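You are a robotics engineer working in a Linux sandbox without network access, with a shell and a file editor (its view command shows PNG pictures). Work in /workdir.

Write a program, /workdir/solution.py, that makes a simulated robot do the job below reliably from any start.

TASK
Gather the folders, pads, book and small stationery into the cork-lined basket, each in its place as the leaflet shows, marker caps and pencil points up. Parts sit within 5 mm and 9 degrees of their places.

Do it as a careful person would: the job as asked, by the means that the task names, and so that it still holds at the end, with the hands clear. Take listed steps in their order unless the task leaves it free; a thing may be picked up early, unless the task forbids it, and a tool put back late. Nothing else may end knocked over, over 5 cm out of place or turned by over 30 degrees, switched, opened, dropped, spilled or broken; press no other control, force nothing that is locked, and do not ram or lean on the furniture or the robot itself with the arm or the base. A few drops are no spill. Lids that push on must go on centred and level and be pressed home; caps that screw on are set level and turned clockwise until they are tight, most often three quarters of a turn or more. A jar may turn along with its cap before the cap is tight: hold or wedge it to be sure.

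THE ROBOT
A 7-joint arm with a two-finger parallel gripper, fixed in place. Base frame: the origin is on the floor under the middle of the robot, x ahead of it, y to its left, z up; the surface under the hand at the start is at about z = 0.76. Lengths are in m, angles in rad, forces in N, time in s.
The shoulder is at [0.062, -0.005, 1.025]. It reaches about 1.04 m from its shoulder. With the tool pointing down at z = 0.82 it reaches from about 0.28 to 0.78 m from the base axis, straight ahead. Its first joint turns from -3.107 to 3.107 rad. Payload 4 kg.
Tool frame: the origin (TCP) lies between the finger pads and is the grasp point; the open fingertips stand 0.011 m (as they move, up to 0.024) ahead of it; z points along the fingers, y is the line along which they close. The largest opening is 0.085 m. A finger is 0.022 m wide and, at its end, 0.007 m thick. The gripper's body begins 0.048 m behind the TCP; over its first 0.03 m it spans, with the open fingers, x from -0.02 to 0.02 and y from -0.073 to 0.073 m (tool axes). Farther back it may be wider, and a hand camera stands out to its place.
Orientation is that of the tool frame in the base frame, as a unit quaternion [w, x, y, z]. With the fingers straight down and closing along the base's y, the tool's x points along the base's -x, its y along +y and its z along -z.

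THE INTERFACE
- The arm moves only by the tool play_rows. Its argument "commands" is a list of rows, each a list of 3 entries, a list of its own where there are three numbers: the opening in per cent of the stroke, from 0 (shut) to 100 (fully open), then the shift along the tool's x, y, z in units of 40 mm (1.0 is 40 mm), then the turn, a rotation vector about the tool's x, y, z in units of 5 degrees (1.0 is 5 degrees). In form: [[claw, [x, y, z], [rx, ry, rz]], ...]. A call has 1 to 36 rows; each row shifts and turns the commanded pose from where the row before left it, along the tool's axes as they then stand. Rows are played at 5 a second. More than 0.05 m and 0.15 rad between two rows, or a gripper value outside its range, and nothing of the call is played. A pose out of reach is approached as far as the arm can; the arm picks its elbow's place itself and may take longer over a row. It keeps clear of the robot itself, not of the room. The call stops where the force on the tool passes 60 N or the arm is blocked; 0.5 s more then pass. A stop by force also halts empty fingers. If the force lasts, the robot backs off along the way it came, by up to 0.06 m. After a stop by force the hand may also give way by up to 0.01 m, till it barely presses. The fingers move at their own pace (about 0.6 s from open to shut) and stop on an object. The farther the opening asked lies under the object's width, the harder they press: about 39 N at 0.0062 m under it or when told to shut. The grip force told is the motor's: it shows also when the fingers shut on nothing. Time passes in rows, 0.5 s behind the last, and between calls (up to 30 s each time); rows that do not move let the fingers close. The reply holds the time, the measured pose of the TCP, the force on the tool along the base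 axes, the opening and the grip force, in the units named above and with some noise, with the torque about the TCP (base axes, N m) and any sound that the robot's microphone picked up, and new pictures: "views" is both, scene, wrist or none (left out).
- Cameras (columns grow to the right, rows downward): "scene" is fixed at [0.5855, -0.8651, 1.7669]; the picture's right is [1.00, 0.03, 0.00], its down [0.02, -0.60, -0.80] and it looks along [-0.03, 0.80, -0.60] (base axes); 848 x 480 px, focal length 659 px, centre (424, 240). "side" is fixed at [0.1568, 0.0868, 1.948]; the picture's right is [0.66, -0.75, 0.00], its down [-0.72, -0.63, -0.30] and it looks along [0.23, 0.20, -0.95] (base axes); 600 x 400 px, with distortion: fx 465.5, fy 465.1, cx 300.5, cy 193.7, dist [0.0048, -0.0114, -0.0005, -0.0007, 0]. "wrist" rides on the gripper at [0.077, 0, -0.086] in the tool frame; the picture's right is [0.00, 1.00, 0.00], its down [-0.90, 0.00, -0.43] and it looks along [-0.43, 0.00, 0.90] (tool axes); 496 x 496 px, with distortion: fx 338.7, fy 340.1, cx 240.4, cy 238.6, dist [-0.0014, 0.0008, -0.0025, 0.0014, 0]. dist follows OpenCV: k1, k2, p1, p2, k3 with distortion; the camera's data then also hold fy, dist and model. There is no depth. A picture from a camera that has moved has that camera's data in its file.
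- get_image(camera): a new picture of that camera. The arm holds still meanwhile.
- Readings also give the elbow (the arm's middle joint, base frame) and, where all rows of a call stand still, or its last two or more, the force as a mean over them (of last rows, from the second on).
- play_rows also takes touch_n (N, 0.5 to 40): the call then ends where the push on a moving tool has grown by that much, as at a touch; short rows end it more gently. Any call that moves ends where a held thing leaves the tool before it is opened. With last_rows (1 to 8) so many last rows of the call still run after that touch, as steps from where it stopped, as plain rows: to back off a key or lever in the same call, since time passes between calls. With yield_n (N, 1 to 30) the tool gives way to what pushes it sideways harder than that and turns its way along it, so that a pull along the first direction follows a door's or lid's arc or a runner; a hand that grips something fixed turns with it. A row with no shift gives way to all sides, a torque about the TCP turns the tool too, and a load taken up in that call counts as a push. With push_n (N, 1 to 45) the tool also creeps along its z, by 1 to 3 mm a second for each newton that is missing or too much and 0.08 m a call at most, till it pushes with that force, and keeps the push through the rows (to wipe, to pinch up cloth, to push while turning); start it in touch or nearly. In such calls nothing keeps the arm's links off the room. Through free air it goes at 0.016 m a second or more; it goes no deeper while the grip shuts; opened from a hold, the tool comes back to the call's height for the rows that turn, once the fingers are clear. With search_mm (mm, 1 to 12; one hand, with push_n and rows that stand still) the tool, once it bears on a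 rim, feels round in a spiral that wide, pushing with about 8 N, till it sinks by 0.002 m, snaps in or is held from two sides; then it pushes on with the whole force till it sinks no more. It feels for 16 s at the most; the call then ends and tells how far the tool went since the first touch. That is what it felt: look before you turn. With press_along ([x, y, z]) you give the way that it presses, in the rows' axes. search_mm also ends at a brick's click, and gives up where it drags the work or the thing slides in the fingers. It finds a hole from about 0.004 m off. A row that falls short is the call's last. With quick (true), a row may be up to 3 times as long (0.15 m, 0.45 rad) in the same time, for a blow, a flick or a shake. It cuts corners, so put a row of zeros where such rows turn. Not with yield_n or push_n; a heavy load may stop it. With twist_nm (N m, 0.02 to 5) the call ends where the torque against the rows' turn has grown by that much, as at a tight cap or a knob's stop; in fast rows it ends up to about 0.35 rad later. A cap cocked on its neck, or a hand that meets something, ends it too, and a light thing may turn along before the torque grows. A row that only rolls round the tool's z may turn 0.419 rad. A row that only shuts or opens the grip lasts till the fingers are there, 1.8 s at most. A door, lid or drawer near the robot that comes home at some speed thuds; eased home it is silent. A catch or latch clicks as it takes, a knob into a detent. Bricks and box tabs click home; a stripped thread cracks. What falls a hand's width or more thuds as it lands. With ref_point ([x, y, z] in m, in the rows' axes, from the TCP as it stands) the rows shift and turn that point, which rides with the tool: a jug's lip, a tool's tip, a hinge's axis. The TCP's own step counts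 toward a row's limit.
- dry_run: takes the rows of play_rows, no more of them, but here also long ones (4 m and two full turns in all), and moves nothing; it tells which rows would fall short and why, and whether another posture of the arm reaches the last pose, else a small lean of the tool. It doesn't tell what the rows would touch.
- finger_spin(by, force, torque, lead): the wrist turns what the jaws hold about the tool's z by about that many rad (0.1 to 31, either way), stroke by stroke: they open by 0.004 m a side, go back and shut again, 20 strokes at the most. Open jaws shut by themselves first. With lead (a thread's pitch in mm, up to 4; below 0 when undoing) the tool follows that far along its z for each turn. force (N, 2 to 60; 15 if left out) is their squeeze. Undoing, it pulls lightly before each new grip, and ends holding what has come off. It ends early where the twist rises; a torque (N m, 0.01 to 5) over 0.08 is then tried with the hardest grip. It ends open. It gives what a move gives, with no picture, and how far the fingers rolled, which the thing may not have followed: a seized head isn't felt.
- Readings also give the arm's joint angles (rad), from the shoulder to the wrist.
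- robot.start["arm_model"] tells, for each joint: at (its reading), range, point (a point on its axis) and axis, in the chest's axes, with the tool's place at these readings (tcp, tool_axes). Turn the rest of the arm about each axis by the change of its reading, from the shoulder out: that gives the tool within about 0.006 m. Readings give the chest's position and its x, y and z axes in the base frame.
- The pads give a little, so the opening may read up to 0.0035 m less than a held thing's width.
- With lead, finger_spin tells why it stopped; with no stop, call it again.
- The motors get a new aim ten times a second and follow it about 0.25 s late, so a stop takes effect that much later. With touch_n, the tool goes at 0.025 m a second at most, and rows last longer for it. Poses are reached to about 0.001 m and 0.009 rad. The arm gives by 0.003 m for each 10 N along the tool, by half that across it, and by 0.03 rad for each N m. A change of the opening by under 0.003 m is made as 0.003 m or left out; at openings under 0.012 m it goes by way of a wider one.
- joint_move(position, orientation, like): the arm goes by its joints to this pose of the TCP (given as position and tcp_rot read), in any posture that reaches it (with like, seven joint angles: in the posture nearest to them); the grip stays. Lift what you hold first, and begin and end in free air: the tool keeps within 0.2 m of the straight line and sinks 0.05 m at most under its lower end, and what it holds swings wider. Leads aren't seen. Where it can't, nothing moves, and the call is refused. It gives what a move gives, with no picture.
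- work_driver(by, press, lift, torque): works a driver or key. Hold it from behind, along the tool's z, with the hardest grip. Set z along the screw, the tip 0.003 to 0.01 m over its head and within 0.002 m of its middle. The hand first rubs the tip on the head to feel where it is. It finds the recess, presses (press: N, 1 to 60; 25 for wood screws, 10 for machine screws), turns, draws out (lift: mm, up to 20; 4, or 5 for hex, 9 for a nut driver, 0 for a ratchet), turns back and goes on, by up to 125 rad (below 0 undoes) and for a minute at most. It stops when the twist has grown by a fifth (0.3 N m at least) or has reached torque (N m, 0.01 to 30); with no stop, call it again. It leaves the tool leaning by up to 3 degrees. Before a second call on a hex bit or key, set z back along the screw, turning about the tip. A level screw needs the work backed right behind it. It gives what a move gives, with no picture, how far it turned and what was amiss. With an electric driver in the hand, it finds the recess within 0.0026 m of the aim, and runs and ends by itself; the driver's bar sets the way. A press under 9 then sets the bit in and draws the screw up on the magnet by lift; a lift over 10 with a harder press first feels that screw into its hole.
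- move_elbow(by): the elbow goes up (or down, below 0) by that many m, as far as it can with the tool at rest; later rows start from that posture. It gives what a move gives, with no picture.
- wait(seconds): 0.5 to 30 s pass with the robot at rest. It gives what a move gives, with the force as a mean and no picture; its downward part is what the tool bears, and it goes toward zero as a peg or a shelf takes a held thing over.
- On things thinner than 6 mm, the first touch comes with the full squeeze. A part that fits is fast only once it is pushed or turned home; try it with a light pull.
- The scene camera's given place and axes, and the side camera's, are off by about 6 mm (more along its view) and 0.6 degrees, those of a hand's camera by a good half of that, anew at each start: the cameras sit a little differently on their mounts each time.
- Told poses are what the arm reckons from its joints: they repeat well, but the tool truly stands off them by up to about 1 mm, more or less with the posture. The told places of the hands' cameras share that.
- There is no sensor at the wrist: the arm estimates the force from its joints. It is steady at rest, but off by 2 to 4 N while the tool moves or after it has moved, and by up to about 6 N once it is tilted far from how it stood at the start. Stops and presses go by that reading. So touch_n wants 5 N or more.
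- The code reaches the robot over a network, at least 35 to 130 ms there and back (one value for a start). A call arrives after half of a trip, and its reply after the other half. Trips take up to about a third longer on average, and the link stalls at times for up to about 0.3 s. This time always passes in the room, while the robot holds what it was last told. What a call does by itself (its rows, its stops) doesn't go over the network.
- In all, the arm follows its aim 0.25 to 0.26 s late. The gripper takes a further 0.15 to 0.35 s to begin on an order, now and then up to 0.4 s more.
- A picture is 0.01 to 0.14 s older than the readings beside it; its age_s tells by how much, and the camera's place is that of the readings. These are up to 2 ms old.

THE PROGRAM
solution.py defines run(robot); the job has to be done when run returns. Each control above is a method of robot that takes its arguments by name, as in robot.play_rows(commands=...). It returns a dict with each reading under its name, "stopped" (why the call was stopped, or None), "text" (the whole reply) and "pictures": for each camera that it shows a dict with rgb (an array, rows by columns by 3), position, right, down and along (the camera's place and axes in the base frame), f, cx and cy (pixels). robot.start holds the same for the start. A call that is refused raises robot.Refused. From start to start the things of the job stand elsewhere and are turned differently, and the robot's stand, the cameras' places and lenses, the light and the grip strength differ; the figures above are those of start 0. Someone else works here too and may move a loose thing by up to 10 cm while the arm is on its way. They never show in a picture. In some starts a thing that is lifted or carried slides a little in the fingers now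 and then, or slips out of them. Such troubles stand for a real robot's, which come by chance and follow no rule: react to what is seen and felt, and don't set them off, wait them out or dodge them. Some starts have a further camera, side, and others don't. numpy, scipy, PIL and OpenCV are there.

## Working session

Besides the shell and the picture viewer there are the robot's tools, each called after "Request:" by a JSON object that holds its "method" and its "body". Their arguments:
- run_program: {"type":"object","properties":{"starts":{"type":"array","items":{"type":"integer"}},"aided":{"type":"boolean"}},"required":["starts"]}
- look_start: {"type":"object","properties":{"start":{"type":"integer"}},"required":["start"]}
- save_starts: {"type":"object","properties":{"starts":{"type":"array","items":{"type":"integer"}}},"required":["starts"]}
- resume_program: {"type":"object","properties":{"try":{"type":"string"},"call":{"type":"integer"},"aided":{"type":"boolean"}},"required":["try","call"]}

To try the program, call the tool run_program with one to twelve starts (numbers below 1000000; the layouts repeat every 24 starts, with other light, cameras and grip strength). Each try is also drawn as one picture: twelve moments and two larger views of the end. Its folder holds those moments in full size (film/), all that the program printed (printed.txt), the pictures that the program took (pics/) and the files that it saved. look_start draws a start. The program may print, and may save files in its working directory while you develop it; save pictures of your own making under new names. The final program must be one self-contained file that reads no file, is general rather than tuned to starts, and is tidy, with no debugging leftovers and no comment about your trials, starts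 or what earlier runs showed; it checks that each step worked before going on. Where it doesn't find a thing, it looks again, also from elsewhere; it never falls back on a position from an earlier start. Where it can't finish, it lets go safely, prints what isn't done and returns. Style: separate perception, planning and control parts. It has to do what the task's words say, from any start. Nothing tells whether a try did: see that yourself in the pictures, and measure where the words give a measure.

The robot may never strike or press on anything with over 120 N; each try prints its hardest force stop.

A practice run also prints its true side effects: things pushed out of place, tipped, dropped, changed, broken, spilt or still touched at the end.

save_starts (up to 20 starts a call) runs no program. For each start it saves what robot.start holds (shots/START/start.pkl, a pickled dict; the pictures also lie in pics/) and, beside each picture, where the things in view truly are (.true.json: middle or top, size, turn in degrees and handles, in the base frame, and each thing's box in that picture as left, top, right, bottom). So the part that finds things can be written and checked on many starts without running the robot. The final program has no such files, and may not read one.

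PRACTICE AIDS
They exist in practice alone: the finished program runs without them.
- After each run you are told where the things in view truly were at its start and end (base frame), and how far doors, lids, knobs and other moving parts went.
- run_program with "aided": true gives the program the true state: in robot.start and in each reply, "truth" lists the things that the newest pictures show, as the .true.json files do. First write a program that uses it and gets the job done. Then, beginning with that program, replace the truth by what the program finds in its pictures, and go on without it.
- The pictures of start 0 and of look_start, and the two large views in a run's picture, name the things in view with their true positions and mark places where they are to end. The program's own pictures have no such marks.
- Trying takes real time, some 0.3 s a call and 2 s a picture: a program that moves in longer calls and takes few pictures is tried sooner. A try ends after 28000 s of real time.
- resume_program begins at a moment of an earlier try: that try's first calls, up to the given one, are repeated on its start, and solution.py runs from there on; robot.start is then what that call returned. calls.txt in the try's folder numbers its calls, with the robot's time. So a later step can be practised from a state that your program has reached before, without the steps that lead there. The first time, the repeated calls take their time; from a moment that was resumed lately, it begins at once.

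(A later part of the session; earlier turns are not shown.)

Request:
{"method": "run_program", "body": {"starts": [132,137,60,61,62,63,64,65,66,67,68,69], "aided": true}}

```text
start 132: the program ran to its end; ended at 428 s after 179 calls; force stops 0; side effects: none; picture: runs/032_start132/film.png
truly, at the start (base frame, m): manila folder middle [0.227, 0.637, 0.878], turned 41.0 degrees; payroll folder middle [0.199, 0.668, 0.878], turned 41.0 degrees; steno pad middle [0.317, 0.655, 0.872], turned 41.0 degrees; steno pad middle [0.225, 0.518, 0.872], turned 41.0 degrees; spiral notebook middle [0.345, 0.624, 0.862], turned 41.0 degrees; spiral notebook middle [0.197, 0.55, 0.862], turned 41.0 degrees; paperback book middle [0.357, 0.579, 0.852], turned 41.0 degrees; battery pack middle [0.245, 0.48, 0.82], turned 41.0 degrees; pencil middle [0.727, 0.141, 0.779], turned -73.0 degrees; pencil middle [0.75, 0.064, 0.779], turned -73.0 degrees; flip chart marker middle [0.739, 0.102, 0.783], turned -73.0 degrees; flip chart marker middle [0.762, 0.025, 0.783], turned -73.0 degrees; flip chart marker middle [0.715, 0.178, 0.783], turned -73.0 degrees; stapler middle [0.344, 0.19, 0.774], turned -47.0 degrees; stapler middle [0.172, 0.32, 0.774], turned -59.0 degrees; wall charger middle [0.609, -0.072, 0.79], turned 16.0 degrees
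truly, at the end (base frame, m): manila folder middle [0.519, 0.404, 0.88], turned -45.0 degrees; payroll folder middle [0.501, 0.387, 0.88], turned -45.0 degrees; steno pad middle [0.427, 0.426, 0.875], turned -45.0 degrees; steno pad middle [0.541, 0.313, 0.875], turned -45.0 degrees; spiral notebook middle [0.409, 0.406, 0.865], turned -45.0 degrees; spiral notebook middle [0.518, 0.296, 0.865], turned -45.0 degrees; paperback book middle [0.357, 0.579, 0.852], turned 41.0 degrees; battery pack middle [0.245, 0.48, 0.82], turned 41.0 degrees; pencil middle [0.727, 0.141, 0.779], turned -73.0 degrees; pencil middle [0.75, 0.064, 0.779], turned -73.0 degrees; flip chart marker middle [0.739, 0.102, 0.783], turned -73.0 degrees; flip chart marker middle [0.762, 0.025, 0.783], turned -73.0 degrees; flip chart marker middle [0.715, 0.178, 0.783], turned -73.0 degrees; stapler middle [0.344, 0.19, 0.774], turned -47.0 degrees; stapler middle [0.172, 0.32, 0.774], turned -59.0 degrees; wall charger middle [0.609, -0.072, 0.79], turned 16.0 degrees
number 132
['payroll folder', 'black notebook', 'red notebook', 'manila folder', 'yellow steno pad', 'blue steno pad'] {}

start 137: the program ran to its end; ended at 502 s after 209 calls; force stops 0; side effects: none; picture: runs/032_start137/film.png
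truly, at the start (base frame, m): manila folder middle [0.133, 0.663, 0.878], turned 60.0 degrees; payroll folder middle [0.097, 0.684, 0.878], turned 60.0 degrees; steno pad middle [0.213, 0.709, 0.872], turned 60.0 degrees; steno pad middle [0.169, 0.55, 0.872], turned 60.0 degrees; spiral notebook middle [0.249, 0.688, 0.862], turned 60.0 degrees; spiral notebook middle [0.133, 0.571, 0.862], turned 60.0 degrees; paperback book middle [0.275, 0.65, 0.852], turned 60.0 degrees; battery pack middle [0.2, 0.52, 0.82], turned 60.0 degrees; pencil middle [0.656, 0.226, 0.779], turned -37.0 degrees; pencil middle [0.72, 0.177, 0.779], turned -37.0 degrees; flip chart marker middle [0.688, 0.201, 0.783], turned -37.0 degrees; flip chart marker middle [0.752, 0.153, 0.783], turned -37.0 degrees; flip chart marker middle [0.625, 0.249, 0.783], turned -37.0 degrees; stapler middle [0.415, 0.178, 0.774], turned 102.0 degrees; stapler middle [0.345, 0.236, 0.774], turned 60.0 degrees; wall charger middle [0.236, 0.354, 0.79], turned -42.0 degrees
truly, at the end (base frame, m): manila folder middle [0.519, 0.476, 0.88], turned -45.0 degrees; payroll folder middle [0.501, 0.458, 0.88], turned -45.0 degrees; steno pad middle [0.427, 0.496, 0.875], turned -45.0 degrees; steno pad middle [0.539, 0.385, 0.875], turned -45.0 degrees; spiral notebook middle [0.406, 0.477, 0.865], turned -45.0 degrees; spiral notebook middle [0.522, 0.369, 0.866], turned -45.0 degrees; paperback book middle [0.275, 0.65, 0.852], turned 60.0 degrees; battery pack middle [0.2, 0.52, 0.82], turned 60.0 degrees; pencil middle [0.656, 0.226, 0.779], turned -37.0 degrees; pencil middle [0.72, 0.177, 0.779], turned -37.0 degrees; flip chart marker middle [0.688, 0.201, 0.783], turned -37.0 degrees; flip chart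 marker middle [0.752, 0.153, 0.783], turned -37.0 degrees; flip chart marker middle [0.625, 0.249, 0.783], turned -37.0 degrees; stapler middle [0.415, 0.178, 0.774], turned 102.0 degrees; stapler middle [0.345, 0.236, 0.774], turned 60.0 degrees; wall charger middle [0.236, 0.354, 0.79], turned -42.0 degrees
number 137
['payroll folder', 'black notebook', 'red notebook', 'manila folder', 'yellow steno pad', 'blue steno pad'] {}

start 60: the program ran to its end; ended at 211 s after 98 calls; force stops 0; side effects: none; picture: runs/032_start60/film.png
truly, at the start (base frame, m): manila folder middle [0.227, 0.637, 0.878], turned 41.0 degrees; payroll folder middle [0.199, 0.668, 0.878], turned 41.0 degrees; steno pad middle [0.317, 0.655, 0.872], turned 41.0 degrees; steno pad middle [0.224, 0.518, 0.872], turned 41.0 degrees; spiral notebook middle [0.345, 0.624, 0.862], turned 41.0 degrees; spiral notebook middle [0.197, 0.55, 0.862], turned 41.0 degrees; paperback book middle [0.357, 0.579, 0.852], turned 41.0 degrees; battery pack middle [0.244, 0.48, 0.82], turned 41.0 degrees; pencil middle [0.727, 0.141, 0.779], turned -73.0 degrees; pencil middle [0.75, 0.064, 0.779], turned -73.0 degrees; flip chart marker middle [0.739, 0.102, 0.783], turned -73.0 degrees; flip chart marker middle [0.762, 0.025, 0.783], turned -73.0 degrees; flip chart marker middle [0.715, 0.178, 0.783], turned -73.0 degrees; stapler middle [0.344, 0.19, 0.774], turned -47.0 degrees; stapler middle [0.172, 0.32, 0.774], turned -59.0 degrees; wall charger middle [0.609, -0.072, 0.79], turned 16.0 degrees
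truly, at the end (base frame, m): manila folder middle [0.519, 0.406, 0.88], turned -45.0 degrees; payroll folder middle [0.199, 0.668, 0.878], turned 41.0 degrees; steno pad middle [0.319, 0.653, 0.872], turned 41.0 degrees; steno pad middle [0.224, 0.518, 0.872], turned 41.0 degrees; spiral notebook middle [0.345, 0.624, 0.862], turned 41.0 degrees; spiral notebook middle [0.196, 0.55, 0.862], turned 41.0 degrees; paperback book middle [0.357, 0.579, 0.852], turned 41.0 degrees; battery pack middle [0.244, 0.48, 0.82], turned 41.0 degrees; pencil middle [0.727, 0.141, 0.779], turned -73.0 degrees; pencil middle [0.75, 0.064, 0.779], turned -73.0 degrees; flip chart marker middle [0.739, 0.102, 0.783], turned -73.0 degrees; flip chart marker middle [0.762, 0.025, 0.783], turned -73.0 degrees; flip chart marker middle [0.715, 0.178, 0.783], turned -73.0 degrees; stapler middle [0.344, 0.19, 0.774], turned -47.0 degrees; stapler middle [0.172, 0.32, 0.774], turned -59.0 degrees; wall charger middle [0.609, -0.072, 0.79], turned 16.0 degrees
number 60
['manila folder'] {}

start 61: the program ran to its end; ended at 244 s after 110 calls; force stops 0; side effects: none; picture: runs/032_start61/film.png
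truly, at the start (base frame, m): manila folder middle [0.166, 0.698, 0.878], turned 37.0 degrees; payroll folder middle [0.141, 0.732, 0.878], turned 37.0 degrees; steno pad middle [0.258, 0.71, 0.872], turned 37.0 degrees; steno pad middle [0.155, 0.58, 0.872], turned 37.0 degrees; spiral notebook middle [0.283, 0.676, 0.862], turned 37.0 degrees; spiral notebook middle [0.129, 0.614, 0.862], turned 37.0 degrees; paperback book middle [0.292, 0.63, 0.852], turned 37.0 degrees; battery pack middle [0.172, 0.541, 0.82], turned 37.0 degrees; pencil middle [0.611, 0.16, 0.779], turned -11.0 degrees; pencil middle [0.69, 0.145, 0.779], turned -11.0 degrees; flip chart marker middle [0.652, 0.152, 0.783], turned -11.0 degrees; flip chart marker middle [0.73, 0.137, 0.783], turned -11.0 degrees; flip chart marker middle [0.573, 0.167, 0.783], turned -11.0 degrees; stapler middle [0.36, 0.164, 0.774], turned -68.0 degrees; stapler middle [0.215, 0.27, 0.774], turned 154.0 degrees; wall charger middle [0.711, -0.073, 0.79], turned -110.0 degrees
truly, at the end (base frame, m): manila folder middle [0.386, 0.342, 0.823], turned -45.0 degrees; payroll folder middle [0.141, 0.732, 0.878], turned 37.0 degrees; steno pad middle [0.258, 0.709, 0.872], turned 37.0 degrees; steno pad middle [0.155, 0.58, 0.872], turned 37.0 degrees; spiral notebook middle [0.283, 0.676, 0.862], turned 37.0 degrees; spiral notebook middle [0.129, 0.614, 0.862], turned 37.0 degrees; paperback book middle [0.292, 0.63, 0.852], turned 37.0 degrees; battery pack middle [0.172, 0.541, 0.82], turned 37.0 degrees; pencil middle [0.611, 0.16, 0.779], turned -11.0 degrees; pencil middle [0.69, 0.145, 0.779], turned -11.0 degrees; flip chart marker middle [0.652, 0.152, 0.783], turned -11.0 degrees; flip chart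 marker middle [0.73, 0.137, 0.783], turned -11.0 degrees; flip chart marker middle [0.573, 0.167, 0.783], turned -11.0 degrees; stapler middle [0.36, 0.164, 0.774], turned -68.0 degrees; stapler middle [0.215, 0.27, 0.774], turned 154.0 degrees; wall charger middle [0.711, -0.073, 0.79], turned -110.0 degrees
number 61
[] {'manila folder': 'there is no way to stand it up'}

start 62: the program ran to its end; ended at 338 s after 149 calls; force stops 0; side effects: none; picture: runs/032_start62/film.png
truly, at the start (base frame, m): manila folder middle [0.255, 0.625, 0.878], turned 40.0 degrees; payroll folder middle [0.227, 0.657, 0.878], turned 40.0 degrees; steno pad middle [0.345, 0.642, 0.872], turned 40.0 degrees; steno pad middle [0.25, 0.507, 0.872], turned 40.0 degrees; spiral notebook middle [0.372, 0.61, 0.862], turned 40.0 degrees; spiral notebook middle [0.223, 0.539, 0.862], turned 40.0 degrees; paperback book middle [0.384, 0.565, 0.852], turned 40.0 degrees; battery pack middle [0.269, 0.468, 0.82], turned 40.0 degrees; pencil middle [0.737, 0.147, 0.779], turned -49.0 degrees; pencil middle [0.79, 0.087, 0.779], turned -49.0 degrees; flip chart marker middle [0.764, 0.117, 0.783], turned -49.0 degrees; flip chart marker middle [0.816, 0.056, 0.783], turned -49.0 degrees; flip chart marker middle [0.711, 0.177, 0.783], turned -49.0 degrees; stapler middle [0.612, 0.036, 0.774], turned 40.0 degrees; stapler middle [0.338, 0.255, 0.774], turned -9.0 degrees; wall charger middle [0.685, -0.072, 0.79], turned -68.0 degrees
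truly, at the end (base frame, m): manila folder middle [0.59, 0.405, 0.88], turned -45.0 degrees; payroll folder middle [0.571, 0.388, 0.88], turned -45.0 degrees; steno pad middle [0.345, 0.642, 0.872], turned 40.0 degrees; steno pad middle [0.25, 0.507, 0.872], turned 40.0 degrees; spiral notebook middle [0.372, 0.61, 0.862], turned 40.0 degrees; spiral notebook middle [0.223, 0.539, 0.862], turned 40.0 degrees; paperback book middle [0.384, 0.565, 0.852], turned 40.0 degrees; battery pack middle [0.269, 0.468, 0.82], turned 40.0 degrees; pencil middle [0.737, 0.147, 0.779], turned -49.0 degrees; pencil middle [0.789, 0.087, 0.779], turned -49.0 degrees; flip chart marker middle [0.764, 0.117, 0.783], turned -49.0 degrees; flip chart marker middle [0.816, 0.056, 0.783], turned -49.0 degrees; flip chart marker middle [0.711, 0.177, 0.783], turned -49.0 degrees; stapler middle [0.612, 0.036, 0.774], turned 40.0 degrees; stapler middle [0.338, 0.255, 0.774], turned -9.0 degrees; wall charger middle [0.685, -0.072, 0.79], turned -68.0 degrees
number 62
['manila folder', 'payroll folder'] {}

start 63: the program ran to its end; ended at 389 s after 173 calls; force stops 0; side effects: none; picture: runs/032_start63/film.png
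truly, at the start (base frame, m): manila folder middle [0.191, 0.637, 0.878], turned 40.0 degrees; payroll folder middle [0.164, 0.669, 0.878], turned 40.0 degrees; steno pad middle [0.282, 0.653, 0.872], turned 40.0 degrees; steno pad middle [0.186, 0.519, 0.872], turned 40.0 degrees; spiral notebook middle [0.309, 0.621, 0.862], turned 40.0 degrees; spiral notebook middle [0.159, 0.551, 0.862], turned 40.0 degrees; paperback book middle [0.32, 0.576, 0.852], turned 40.0 degrees; battery pack middle [0.205, 0.48, 0.82], turned 40.0 degrees; pencil middle [0.682, 0.16, 0.779], turned -64.0 degrees; pencil middle [0.718, 0.089, 0.779], turned -64.0 degrees; flip chart marker middle [0.7, 0.124, 0.783], turned -64.0 degrees; flip chart marker middle [0.736, 0.052, 0.783], turned -64.0 degrees; flip chart marker middle [0.665, 0.195, 0.783], turned -64.0 degrees; stapler middle [0.364, 0.126, 0.774], turned -49.0 degrees; stapler middle [0.263, 0.223, 0.774], turned -163.0 degrees; wall charger middle [0.603, 0.031, 0.79], turned -122.0 degrees
truly, at the end (base frame, m): manila folder middle [0.191, 0.637, 0.878], turned 40.0 degrees; payroll folder middle [0.5, 0.388, 0.88], turned -45.0 degrees; steno pad middle [0.282, 0.653, 0.872], turned 40.0 degrees; steno pad middle [0.541, 0.313, 0.875], turned -45.0 degrees; spiral notebook middle [0.309, 0.621, 0.862], turned 40.0 degrees; spiral notebook middle [0.159, 0.551, 0.862], turned 40.0 degrees; paperback book middle [0.32, 0.576, 0.852], turned 40.0 degrees; battery pack middle [0.205, 0.48, 0.82], turned 40.0 degrees; pencil middle [0.682, 0.16, 0.779], turned -64.0 degrees; pencil middle [0.718, 0.089, 0.779], turned -64.0 degrees; flip chart marker middle [0.7, 0.124, 0.783], turned -64.0 degrees; flip chart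 marker middle [0.736, 0.052, 0.783], turned -64.0 degrees; flip chart marker middle [0.665, 0.195, 0.783], turned -64.0 degrees; stapler middle [0.364, 0.126, 0.774], turned -49.0 degrees; stapler middle [0.263, 0.223, 0.774], turned -163.0 degrees; wall charger middle [0.603, 0.031, 0.79], turned -122.0 degrees
number 63
['payroll folder', 'blue steno pad'] {}

start 64: the program ran to its end; ended at 301 s after 141 calls; force stops 0; side effects: none; picture: runs/032_start64/film.png
truly, at the start (base frame, m): manila folder middle [0.475, 0.436, 0.878], turned 21.0 degrees; payroll folder middle [0.46, 0.476, 0.878], turned 21.0 degrees; steno pad middle [0.566, 0.423, 0.872], turned 21.0 degrees; steno pad middle [0.432, 0.326, 0.872], turned 21.0 degrees; spiral notebook middle [0.581, 0.384, 0.862], turned 21.0 degrees; spiral notebook middle [0.417, 0.365, 0.862], turned 21.0 degrees; paperback book middle [0.578, 0.337, 0.852], turned 21.0 degrees; battery pack middle [0.438, 0.283, 0.82], turned 21.0 degrees; pencil middle [0.509, -0.284, 0.779], turned -80.0 degrees; pencil middle [0.523, -0.363, 0.779], turned -80.0 degrees; flip chart marker middle [0.516, -0.324, 0.783], turned -80.0 degrees; flip chart marker middle [0.53, -0.403, 0.783], turned -80.0 degrees; flip chart marker middle [0.503, -0.245, 0.783], turned -80.0 degrees; stapler middle [0.267, 0.081, 0.774], turned -82.0 degrees; stapler middle [0.321, 0.172, 0.774], turned -96.0 degrees; wall charger middle [0.379, -0.45, 0.79], turned -34.0 degrees
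truly, at the end (base frame, m): manila folder middle [0.604, 0.018, 0.88], turned -90.0 degrees; payroll folder middle [0.578, 0.018, 0.88], turned -90.0 degrees; steno pad middle [0.526, 0.524, 0.798], turned 21.0 degrees; steno pad middle [0.432, 0.326, 0.872], turned 21.0 degrees; spiral notebook middle [0.581, 0.384, 0.862], turned 21.0 degrees; spiral notebook middle [0.417, 0.365, 0.862], turned 21.0 degrees; paperback book middle [0.578, 0.337, 0.852], turned 21.0 degrees; battery pack middle [0.438, 0.283, 0.82], turned 21.0 degrees; pencil middle [0.509, -0.284, 0.779], turned -80.0 degrees; pencil middle [0.523, -0.363, 0.779], turned -80.0 degrees; flip chart marker middle [0.516, -0.324, 0.783], turned -80.0 degrees; flip chart marker middle [0.53, -0.403, 0.783], turned -80.0 degrees; flip chart marker middle [0.503, -0.245, 0.783], turned -80.0 degrees; stapler middle [0.267, 0.081, 0.774], turned -82.0 degrees; stapler middle [0.321, 0.172, 0.774], turned -96.0 degrees; wall charger middle [0.379, -0.45, 0.79], turned -34.0 degrees
number 64
['manila folder', 'payroll folder'] {'yellow steno pad': 'there is no way to stand it up'}

start 65: the program ran to its end; ended at 380 s after 158 calls; force stops 0; side effects: tidy red notebook on the floor; picture: runs/032_start65/film.png
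truly, at the start (base frame, m): manila folder middle [0.133, 0.663, 0.878], turned 60.0 degrees; payroll folder middle [0.097, 0.684, 0.878], turned 60.0 degrees; steno pad middle [0.213, 0.709, 0.872], turned 60.0 degrees; steno pad middle [0.169, 0.55, 0.872], turned 60.0 degrees; spiral notebook middle [0.249, 0.688, 0.862], turned 60.0 degrees; spiral notebook middle [0.133, 0.571, 0.862], turned 60.0 degrees; paperback book middle [0.275, 0.65, 0.852], turned 60.0 degrees; battery pack middle [0.2, 0.52, 0.82], turned 60.0 degrees; pencil middle [0.656, 0.226, 0.779], turned -37.0 degrees; pencil middle [0.72, 0.177, 0.779], turned -37.0 degrees; flip chart marker middle [0.688, 0.201, 0.783], turned -37.0 degrees; flip chart marker middle [0.752, 0.153, 0.783], turned -37.0 degrees; flip chart marker middle [0.625, 0.249, 0.783], turned -37.0 degrees; stapler middle [0.415, 0.178, 0.774], turned 102.0 degrees; stapler middle [0.345, 0.236, 0.774], turned 60.0 degrees; wall charger middle [0.236, 0.354, 0.79], turned -42.0 degrees
truly, at the end (base frame, m): manila folder middle [0.518, 0.476, 0.88], turned -45.0 degrees; payroll folder middle [0.503, 0.461, 0.881], turned -45.0 degrees; steno pad middle [0.426, 0.496, 0.875], turned -45.0 degrees; steno pad middle [0.169, 0.55, 0.872], turned 60.0 degrees; spiral notebook middle [0.292, -0.126, 0.031], turned -80.0 degrees; spiral notebook middle [0.133, 0.571, 0.862], turned 60.0 degrees; paperback book middle [0.275, 0.65, 0.852], turned 60.0 degrees; battery pack middle [0.2, 0.52, 0.82], turned 60.0 degrees; pencil middle [0.656, 0.226, 0.779], turned -37.0 degrees; pencil middle [0.72, 0.177, 0.779], turned -37.0 degrees; flip chart marker middle [0.688, 0.201, 0.783], turned -37.0 degrees; flip chart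 marker middle [0.752, 0.153, 0.783], turned -37.0 degrees; flip chart marker middle [0.625, 0.249, 0.783], turned -37.0 degrees; stapler middle [0.415, 0.178, 0.774], turned 102.0 degrees; stapler middle [0.345, 0.236, 0.774], turned 60.0 degrees; wall charger middle [0.236, 0.354, 0.79], turned -42.0 degrees
number 65
['manila folder', 'payroll folder', 'yellow steno pad'] {'red notebook': 'the arm fell short of its path'}

start 66: the program ran to its end; ended at 254 s after 119 calls; force stops 0; side effects: none; picture: runs/032_start66/film.png
truly, at the start (base frame, m): manila folder middle [0.19, 0.671, 0.878], turned 31.0 degrees; payroll folder middle [0.168, 0.707, 0.878], turned 31.0 degrees; steno pad middle [0.282, 0.672, 0.872], turned 31.0 degrees; steno pad middle [0.166, 0.554, 0.872], turned 31.0 degrees; spiral notebook middle [0.303, 0.636, 0.862], turned 31.0 degrees; spiral notebook middle [0.144, 0.59, 0.862], turned 31.0 degrees; paperback book middle [0.307, 0.59, 0.852], turned 31.0 degrees; battery pack middle [0.178, 0.513, 0.82], turned 31.0 degrees; pencil middle [0.648, 0.135, 0.779], turned -48.0 degrees; pencil middle [0.701, 0.076, 0.779], turned -48.0 degrees; flip chart marker middle [0.675, 0.105, 0.783], turned -48.0 degrees; flip chart marker middle [0.729, 0.045, 0.783], turned -48.0 degrees; flip chart marker middle [0.622, 0.165, 0.783], turned -48.0 degrees; stapler middle [0.441, 0.134, 0.774], turned 33.0 degrees; stapler middle [0.248, 0.352, 0.774], turned 163.0 degrees; wall charger middle [0.624, -0.041, 0.79], turned 54.0 degrees
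truly, at the end (base frame, m): manila folder middle [0.19, 0.671, 0.878], turned 31.0 degrees; payroll folder middle [0.168, 0.707, 0.878], turned 31.0 degrees; steno pad middle [0.282, 0.672, 0.872], turned 31.0 degrees; steno pad middle [0.576, 0.346, 0.875], turned -45.0 degrees; spiral notebook middle [0.555, 0.33, 0.865], turned -45.0 degrees; spiral notebook middle [0.145, 0.541, 0.852], turned 31.0 degrees; paperback book middle [0.307, 0.59, 0.852], turned 31.0 degrees; battery pack middle [0.181, 0.51, 0.82], turned 31.0 degrees; pencil middle [0.648, 0.135, 0.779], turned -48.0 degrees; pencil middle [0.701, 0.076, 0.779], turned -48.0 degrees; flip chart marker middle [0.675, 0.105, 0.783], turned -48.0 degrees; flip chart marker middle [0.729, 0.045, 0.783], turned -48.0 degrees; flip chart marker middle [0.622, 0.165, 0.783], turned -48.0 degrees; stapler middle [0.441, 0.134, 0.774], turned 33.0 degrees; stapler middle [0.248, 0.352, 0.774], turned 163.0 degrees; wall charger middle [0.624, -0.041, 0.79], turned 54.0 degrees
number 66
['black notebook', 'blue steno pad'] {}

start 67: the program ran to its end; ended at 194 s after 98 calls; force stops 0; side effects: none; picture: runs/032_start67/film.png
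truly, at the start (base frame, m): manila folder middle [0.076, 0.686, 0.878], turned 38.0 degrees; payroll folder middle [0.05, 0.719, 0.878], turned 38.0 degrees; steno pad middle [0.167, 0.7, 0.872], turned 38.0 degrees; steno pad middle [0.068, 0.568, 0.872], turned 38.0 degrees; spiral notebook middle [0.193, 0.667, 0.862], turned 38.0 degrees; spiral notebook middle [0.042, 0.601, 0.862], turned 38.0 degrees; paperback book middle [0.204, 0.622, 0.852], turned 38.0 degrees; battery pack middle [0.086, 0.529, 0.82], turned 38.0 degrees; pencil middle [0.553, 0.277, 0.779], turned -45.0 degrees; pencil middle [0.609, 0.22, 0.779], turned -45.0 degrees; flip chart marker middle [0.582, 0.247, 0.783], turned -45.0 degrees; flip chart marker middle [0.638, 0.191, 0.783], turned -45.0 degrees; flip chart marker middle [0.526, 0.304, 0.783], turned -45.0 degrees; stapler middle [0.288, 0.222, 0.774], turned -45.0 degrees; stapler middle [0.046, 0.405, 0.774], turned -48.0 degrees; wall charger middle [0.585, 0.06, 0.79], turned 123.0 degrees
truly, at the end (base frame, m): manila folder middle [0.074, 0.688, 0.878], turned 39.0 degrees; payroll folder middle [0.048, 0.72, 0.878], turned 39.0 degrees; steno pad middle [0.165, 0.702, 0.872], turned 39.0 degrees; steno pad middle [0.067, 0.569, 0.872], turned 39.0 degrees; spiral notebook middle [0.191, 0.67, 0.862], turned 39.0 degrees; spiral notebook middle [0.041, 0.602, 0.862], turned 39.0 degrees; paperback book middle [0.265, 0.503, 0.86], turned -45.0 degrees; battery pack middle [0.086, 0.53, 0.82], turned 39.0 degrees; pencil middle [0.553, 0.277, 0.779], turned -45.0 degrees; pencil middle [0.609, 0.22, 0.779], turned -45.0 degrees; flip chart marker middle [0.582, 0.247, 0.783], turned -45.0 degrees; flip chart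 marker middle [0.638, 0.191, 0.783], turned -45.0 degrees; flip chart marker middle [0.526, 0.304, 0.783], turned -45.0 degrees; stapler middle [0.288, 0.222, 0.774], turned -45.0 degrees; stapler middle [0.046, 0.405, 0.774], turned -48.0 degrees; wall charger middle [0.585, 0.06, 0.79], turned 123.0 degrees
number 67
['book'] {}

start 68: the program ran to its end; ended at 290 s after 131 calls; force stops 0; side effects: none; picture: runs/032_start68/film.png
truly, at the start (base frame, m): manila folder middle [0.156, 0.691, 0.878], turned 31.0 degrees; payroll folder middle [0.134, 0.727, 0.878], turned 31.0 degrees; steno pad middle [0.248, 0.693, 0.872], turned 31.0 degrees; steno pad middle [0.132, 0.574, 0.872], turned 31.0 degrees; spiral notebook middle [0.27, 0.657, 0.862], turned 31.0 degrees; spiral notebook middle [0.111, 0.61, 0.862], turned 31.0 degrees; paperback book middle [0.274, 0.611, 0.852], turned 31.0 degrees; battery pack middle [0.145, 0.533, 0.82], turned 31.0 degrees; pencil middle [0.617, 0.189, 0.779], turned -47.0 degrees; pencil middle [0.672, 0.131, 0.779], turned -47.0 degrees; flip chart marker middle [0.645, 0.159, 0.783], turned -47.0 degrees; flip chart marker middle [0.7, 0.101, 0.783], turned -47.0 degrees; flip chart marker middle [0.591, 0.218, 0.783], turned -47.0 degrees; stapler middle [0.392, 0.209, 0.774], turned -44.0 degrees; stapler middle [0.236, 0.345, 0.774], turned -110.0 degrees; wall charger middle [0.378, 0.152, 0.79], turned -174.0 degrees
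truly, at the end (base frame, m): manila folder middle [0.156, 0.691, 0.878], turned 31.0 degrees; payroll folder middle [0.499, 0.46, 0.88], turned -45.0 degrees; steno pad middle [0.33, 0.399, 0.825], turned -45.0 degrees; steno pad middle [0.133, 0.574, 0.872], turned 31.0 degrees; spiral notebook middle [0.27, 0.657, 0.862], turned 31.0 degrees; spiral notebook middle [0.111, 0.61, 0.862], turned 31.0 degrees; paperback book middle [0.274, 0.611, 0.852], turned 31.0 degrees; battery pack middle [0.145, 0.533, 0.82], turned 31.0 degrees; pencil middle [0.617, 0.189, 0.779], turned -47.0 degrees; pencil middle [0.672, 0.131, 0.779], turned -47.0 degrees; flip chart marker middle [0.645, 0.159, 0.783], turned -47.0 degrees; flip chart marker middle [0.7, 0.101, 0.783], turned -47.0 degrees; flip chart marker middle [0.591, 0.218, 0.783], turned -47.0 degrees; stapler middle [0.392, 0.209, 0.774], turned -44.0 degrees; stapler middle [0.236, 0.345, 0.774], turned -110.0 degrees; wall charger middle [0.378, 0.152, 0.79], turned -174.0 degrees
number 68
['payroll folder'] {'yellow steno pad': 'there is no way to stand it up'}

start 69: the program ran to its end; ended at 142 s after 73 calls; force stops 0; side effects: tidy book on the floor; picture: runs/032_start69/film.png
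truly, at the start (base frame, m): manila folder middle [0.128, 0.648, 0.878], turned 44.0 degrees; payroll folder middle [0.099, 0.678, 0.878], turned 44.0 degrees; steno pad middle [0.217, 0.67, 0.872], turned 44.0 degrees; steno pad middle [0.131, 0.529, 0.872], turned 44.0 degrees; spiral notebook middle [0.247, 0.64, 0.862], turned 44.0 degrees; spiral notebook middle [0.102, 0.559, 0.862], turned 44.0 degrees; paperback book middle [0.261, 0.596, 0.852], turned 44.0 degrees; battery pack middle [0.153, 0.492, 0.82], turned 44.0 degrees; pencil middle [0.659, 0.232, 0.779], turned -40.0 degrees; pencil middle [0.721, 0.181, 0.779], turned -40.0 degrees; flip chart marker middle [0.69, 0.206, 0.783], turned -40.0 degrees; flip chart marker middle [0.752, 0.155, 0.783], turned -40.0 degrees; flip chart marker middle [0.629, 0.257, 0.783], turned -40.0 degrees; stapler middle [0.347, 0.237, 0.774], turned -5.0 degrees; stapler middle [0.237, 0.343, 0.774], turned -91.0 degrees; wall charger middle [0.604, 0.076, 0.79], turned 154.0 degrees
truly, at the end (base frame, m): manila folder middle [0.128, 0.648, 0.878], turned 44.0 degrees; payroll folder middle [0.099, 0.678, 0.878], turned 44.0 degrees; steno pad middle [0.217, 0.67, 0.872], turned 44.0 degrees; steno pad middle [0.131, 0.529, 0.872], turned 44.0 degrees; spiral notebook middle [0.247, 0.64, 0.862], turned 44.0 degrees; spiral notebook middle [0.102, 0.559, 0.862], turned 44.0 degrees; paperback book middle [0.111, 0.23, 0.008], turned -58.0 degrees; battery pack middle [0.153, 0.492, 0.82], turned 44.0 degrees; pencil middle [0.659, 0.232, 0.779], turned -40.0 degrees; pencil middle [0.721, 0.181, 0.779], turned -40.0 degrees; flip chart marker middle [0.69, 0.206, 0.783], turned -40.0 degrees; flip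 chart marker middle [0.752, 0.155, 0.783], turned -40.0 degrees; flip chart marker middle [0.629, 0.257, 0.783], turned -40.0 degrees; stapler middle [0.347, 0.237, 0.774], turned -5.0 degrees; stapler middle [0.239, 0.346, 0.774], turned -90.0 degrees; wall charger middle [0.604, 0.076, 0.79], turned 154.0 degrees
number 69
Stopped: the book may be lying in the way.
[] {'book': 'it was not found'}
```

```bash
cd /workdir; for s in 65 66 67 137 132 60 62 63 61 64 68; do echo "--- $s"; awk '/TROUBLE/{f=1} f' runs/032_start$s/trace.txt | grep -v " basket sup\| rack sup" | cut -c1-150 | head -$([ $s = 65 -o $s = 66 ] && echo 30 || echo 13); done
```

```text
--- 65
 103 TROUBLE why it slipped (made)
 104 ==== red notebook t=261 wall 352 cpu 18
 107 TROUBLE why the arm fell short of its path
 108 ==== red notebook t=265 wall 358 cpu 18
 114 red notebook sup 0.23 n 193 d 0.1 0.3 -0.1 r 2.2 0.0 -0.1
 114 red notebook sup 0.00 n 0 d -719.3 -126.3 -765.3 r 0.2 0.1 -59.9
 116 red notebook sup 0.20 n 301 d -0.3 0.2 0.0 r 2.2 0.0 -0.0
 116 red notebook sup 0.00 n 0 d -719.3 -126.3 -765.3 r 0.2 0.1 -59.9
 119 red notebook sup 0.16 n 383 d -0.2 0.4 -0.0 r 2.2 0.0 -0.0
 119 red notebook sup 0.00 n 0 d -719.3 -126.3 -765.3 r 0.2 0.1 -59.9
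 127 fallen sup 0.82 n 531 d 0.6 27.4 32.3 r -88.7 -0.8 -0.3
 136 fallen sup 0.78 n 549 d -0.5 -2.3 0.5 r -1.3 0.0 0.3
 136 NOTE righting cost 7.8 opening 49.0 hold 86.6 -7.0 0.0 0.0 -50.0 18.5
 146 TROUBLE why the arm fell short of its path
 147 ==== end t=356 wall 491 cpu 44
 148 NOTE out of reach
 148 NOTE unwind
 150 REFUSED why it found no way there; nothing moved
 154 REFUSED why it found no way there; nothing moved
--- 66
  62 TROUBLE why it slipped (made)
  63 ==== black notebook t=137 wall 199 cpu 10
  71 black notebook sup 0.12 n 180 d -0.0 1.8 -0.0 r -0.1 0.0 3.2
  71 black notebook sup 0.00 n 0 d -426.6 -432.1 -765.3 r 0.1 0.0 -31.0
  73 black notebook sup 0.12 n 317 d 0.1 0.4 -0.2 r -6.3 -0.0 -0.8
  73 black notebook sup 0.00 n 0 d -426.6 -432.1 -765.3 r 0.1 0.0 -31.0
  76 black notebook sup 0.11 n 381 d 0.3 0.4 -0.3 r -6.3 -0.0 -0.8
  76 black notebook sup 0.00 n 0 d -426.6 -432.1 -765.3 r 0.1 0.0 -31.0
  86 fallen sup 0.78 n 279 d 160.6 -40.7 -0.3 r 0.3 0.0 -0.1
  94 fallen sup 0.68 n 310 d 0.8 -1.5 0.4 r -0.2 0.0 -0.0
  94 NOTE righting cost 6.6 opening 22.0 hold 25.9 -5.5 0.0 0.0 -96.6 20.4
 102 NOTE stood width 8.0
 105 grip width 8.0 want 8.0
 113 insert aside 0.0 0.0 0.0 sunk 39.8 of 39.2 stopped False
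 116 seated sup 0.62 n 84 part blue steno pad lean -0.0 0.5 -0.0
 116 seated sup 0.68 n 131 part black notebook lean -0.0 0.6 -0.0
 116 ==== end t=246 wall 366 cpu 25
--- 67
  42 TROUBLE why it slipped (made)
  43 ==== book t=95 wall 121 cpu 9
  51 book sup 0.00 n 0 d -526.0 -312.5 -759.0 r -0.2 -0.1 -38.6
  53 book sup 0.00 n 0 d -526.0 -312.5 -759.0 r -0.2 -0.1 -38.6
  55 book sup 0.00 n 0 d -526.0 -312.5 -759.0 r -0.2 -0.1 -38.6
  64 fallen sup 0.78 n 324 d 11.1 16.2 0.7 r 8.1 0.6 6.3
  73 fallen sup 0.68 n 335 d 0.2 -0.9 0.2 r -0.2 -0.2 0.1
  73 NOTE righting cost 0.1 opening 30.0 hold 0.0 0.0 0.0 0.0 -100.0 17.7
  81 NOTE stood width 16.0
  84 grip width 16.0 want 16.0
  92 insert aside 0.0 0.0 0.0 sunk 43.2 of 43.2 stopped False
  95 seated sup 0.59 n 91 part book lean -0.0 -0.2 0.0
  95 ==== end t=186 wall 247 cpu 16
--- 137
--- 132
--- 60
  43 TROUBLE why it slipped (made)
  44 ==== manila folder t=98 wall 126 cpu 9
  51 manila folder sup 0.10 n 164 d 0.1 -0.1 -0.0 r -3.1 0.0 1.6
  51 manila folder sup 0.00 n 0 d -589.9 -302.1 -775.5 r 1.8 0.7 -41.0
  53 manila folder sup 0.11 n 207 d 0.0 -0.2 0.1 r -3.7 0.0 0.1
  53 manila folder sup 0.00 n 0 d -589.9 -302.1 -775.5 r 1.8 0.7 -41.0
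  55 manila folder sup 0.09 n 262 d 0.1 -0.1 -0.1 r -3.8 -0.0 -0.3
  55 manila folder sup 0.00 n 0 d -589.9 -302.1 -775.5 r 1.8 0.7 -41.0
  65 fallen sup 0.71 n 318 d 0.3 -8.9 21.9 r 12.8 0.1 0.1
  73 fallen sup 0.74 n 374 d -0.7 -2.1 7.6 r -1.4 0.1 0.1
  73 NOTE righting cost 0.2 opening 20.0 hold 25.9 -0.6 0.0 0.0 -96.6 22.7
  81 NOTE stood width 5.9
  84 grip width 5.9 want 6.0
--- 62
  64 TROUBLE why the arm fell short of its path
  65 ==== payroll folder t=158 wall 218 cpu 12
  68 TROUBLE why the arm fell short of its path
  69 ==== payroll folder t=161 wall 223 cpu 12
  76 inspect sup 0.25 n 143 part payroll folder lean -0.0 9.9 0.0
  79 inspect sup 0.20 n 243 part payroll folder lean 0.0 -5.8 -0.0
  83 payroll folder sup 0.00 n 0 d -128.9 -639.6 -782.2 r 1.7 -0.9 45.2
  85 payroll folder sup 0.00 n 0 d -128.9 -639.6 -782.2 r 1.7 -0.9 45.2
  87 payroll folder sup 0.00 n 0 d -128.9 -639.6 -782.2 r 1.7 -0.9 45.2
  95 fallen sup 0.92 n 526 d -0.6 -2.9 56.7 r -12.9 -0.2 -0.0
 104 fallen sup 0.89 n 426 d -0.1 0.2 -0.6 r -0.2 0.1 -0.0
 104 NOTE righting cost 5.2 opening 37.8 hold 50.0 -1.2 0.0 0.0 -86.6 22.4
 112 NOTE stood width 5.9
--- 63
  92 TROUBLE why it slipped (made)
  93 ==== blue steno pad t=214 wall 298 cpu 17
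 101 blue steno pad sup 0.00 n 0 d -158.2 -502.6 -801.9 r 4.1 -1.9 45.0
 103 blue steno pad sup 0.00 n 0 d -158.2 -502.6 -801.9 r 4.1 -1.9 45.0
 105 blue steno pad sup 0.00 n 0 d -158.2 -502.6 -801.9 r 4.1 -1.9 45.0
 116 fallen sup 0.82 n 551 d -1.4 1.6 58.7 r -16.6 -0.1 0.1
 124 fallen sup 0.79 n 538 d 0.7 0.1 -1.2 r -0.2 -0.3 -0.2
 124 NOTE righting cost 3.1 opening 30.5 hold 70.7 3.4 0.0 0.0 -70.7 21.6
 131 STOP call play_rows why stopped in row 7: the force on the tool changed by as much as was aske force 0.9 0.4 -0.6
 132 NOTE stood width 8.0
 136 grip width 8.0 want 8.0
 143 insert aside 0.0 0.0 0.0 sunk 38.9 of 39.2 stopped False
 146 seated sup 0.94 n 37 part payroll folder lean 0.0 9.8 0.0
--- 61
  49 TROUBLE why it slipped (made)
  50 ==== manila folder t=119 wall 163 cpu 10
  60 inspect sup 0.43 n 148 part manila folder lean 0.0 -17.5 -0.0
  61 seated sup 0.40 n 73 part manila folder lean -0.0 -17.3 -0.0
  69 inspect sup 0.30 n 148 part manila folder lean 0.0 -17.6 -0.0
  72 inspect sup 0.22 n 238 part manila folder lean 0.0 13.5 0.0
  72 TROUBLE why it is not seen in its pocket
  72 ==== manila folder t=173 wall 220 cpu 11
  79 inspect sup 0.40 n 148 part manila folder lean -0.0 -17.2 -0.0
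  82 inspect sup 0.26 n 245 part manila folder lean -0.0 -17.2 -0.0
  86 manila folder sup 0.00 n 0 d -30.9 -718.0 -709.4 r -4.6 1.9 44.9
  88 manila folder sup 0.00 n 0 d -30.9 -718.0 -709.4 r -4.6 1.9 44.9
  90 manila folder sup 0.00 n 0 d -30.9 -718.0 -709.4 r -4.6 1.9 44.9
--- 64
  82 TROUBLE why it slipped (made)
  83 ==== yellow steno pad t=194 wall 273 cpu 11
  90 yellow steno pad sup 0.20 n 201 d -0.2 0.0 0.0 r 0.7 -0.0 0.0
  90 yellow steno pad sup 0.00 n 0 d -679.9 -189.8 -764.6 r -0.1 -0.0 -21.2
  92 yellow steno pad sup 0.20 n 260 d -0.5 0.2 -0.2 r 0.8 -0.0 -0.0
  92 yellow steno pad sup 0.00 n 0 d -679.9 -189.8 -764.6 r -0.1 -0.0 -21.2
  94 yellow steno pad sup 0.17 n 357 d -0.4 0.1 -0.2 r 0.8 -0.0 -0.0
  94 yellow steno pad sup 0.00 n 0 d -679.9 -189.8 -764.6 r -0.1 -0.0 -21.2
 103 fallen sup 0.77 n 535 d -0.4 7.1 69.5 r -108.6 0.2 0.2
 112 fallen sup 0.68 n 576 d 1.0 2.7 1.1 r 0.3 0.0 -0.0
 112 TROUBLE why there is no way to stand it up
 113 ==== yellow steno pad t=236 wall 367 cpu 33
 117 yellow steno pad sup 0.00 n 0 d -677.1 853.5 75.1 r 106.9 19.9 -14.7
--- 68
  70 TROUBLE why it slipped (made)
  71 ==== yellow steno pad t=173 wall 247 cpu 15
  78 yellow steno pad sup 0.00 n 0 d 47.1 -701.1 -700.8 r -4.8 2.1 44.9
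  80 yellow steno pad sup 0.00 n 0 d 47.1 -701.1 -700.8 r -4.8 2.1 44.9
  82 yellow steno pad sup 0.00 n 0 d 47.1 -701.1 -700.8 r -4.8 2.1 44.9
  91 fallen sup 0.87 n 563 d -0.3 -6.7 60.3 r 82.1 0.5 0.1
 100 fallen sup 0.85 n 545 d 0.0 1.8 1.0 r 1.0 0.0 -0.1
 100 TROUBLE why there is no way to stand it up
 101 ==== yellow steno pad t=215 wall 341 cpu 38
 105 yellow steno pad sup 0.00 n 0 d 49.0 -841.0 596.7 r -83.4 33.9 35.5
 107 yellow steno pad sup 0.00 n 0 d 49.0 -841.0 596.7 r -83.4 33.9 35.5
 109 yellow steno pad sup 0.00 n 0 d 49.0 -841.0 596.7 r -83.4 33.9 35.5
 119 fallen sup 0.86 n 547 d 0.1 1.0 -0.1 r 0.4 -0.1 0.0
```

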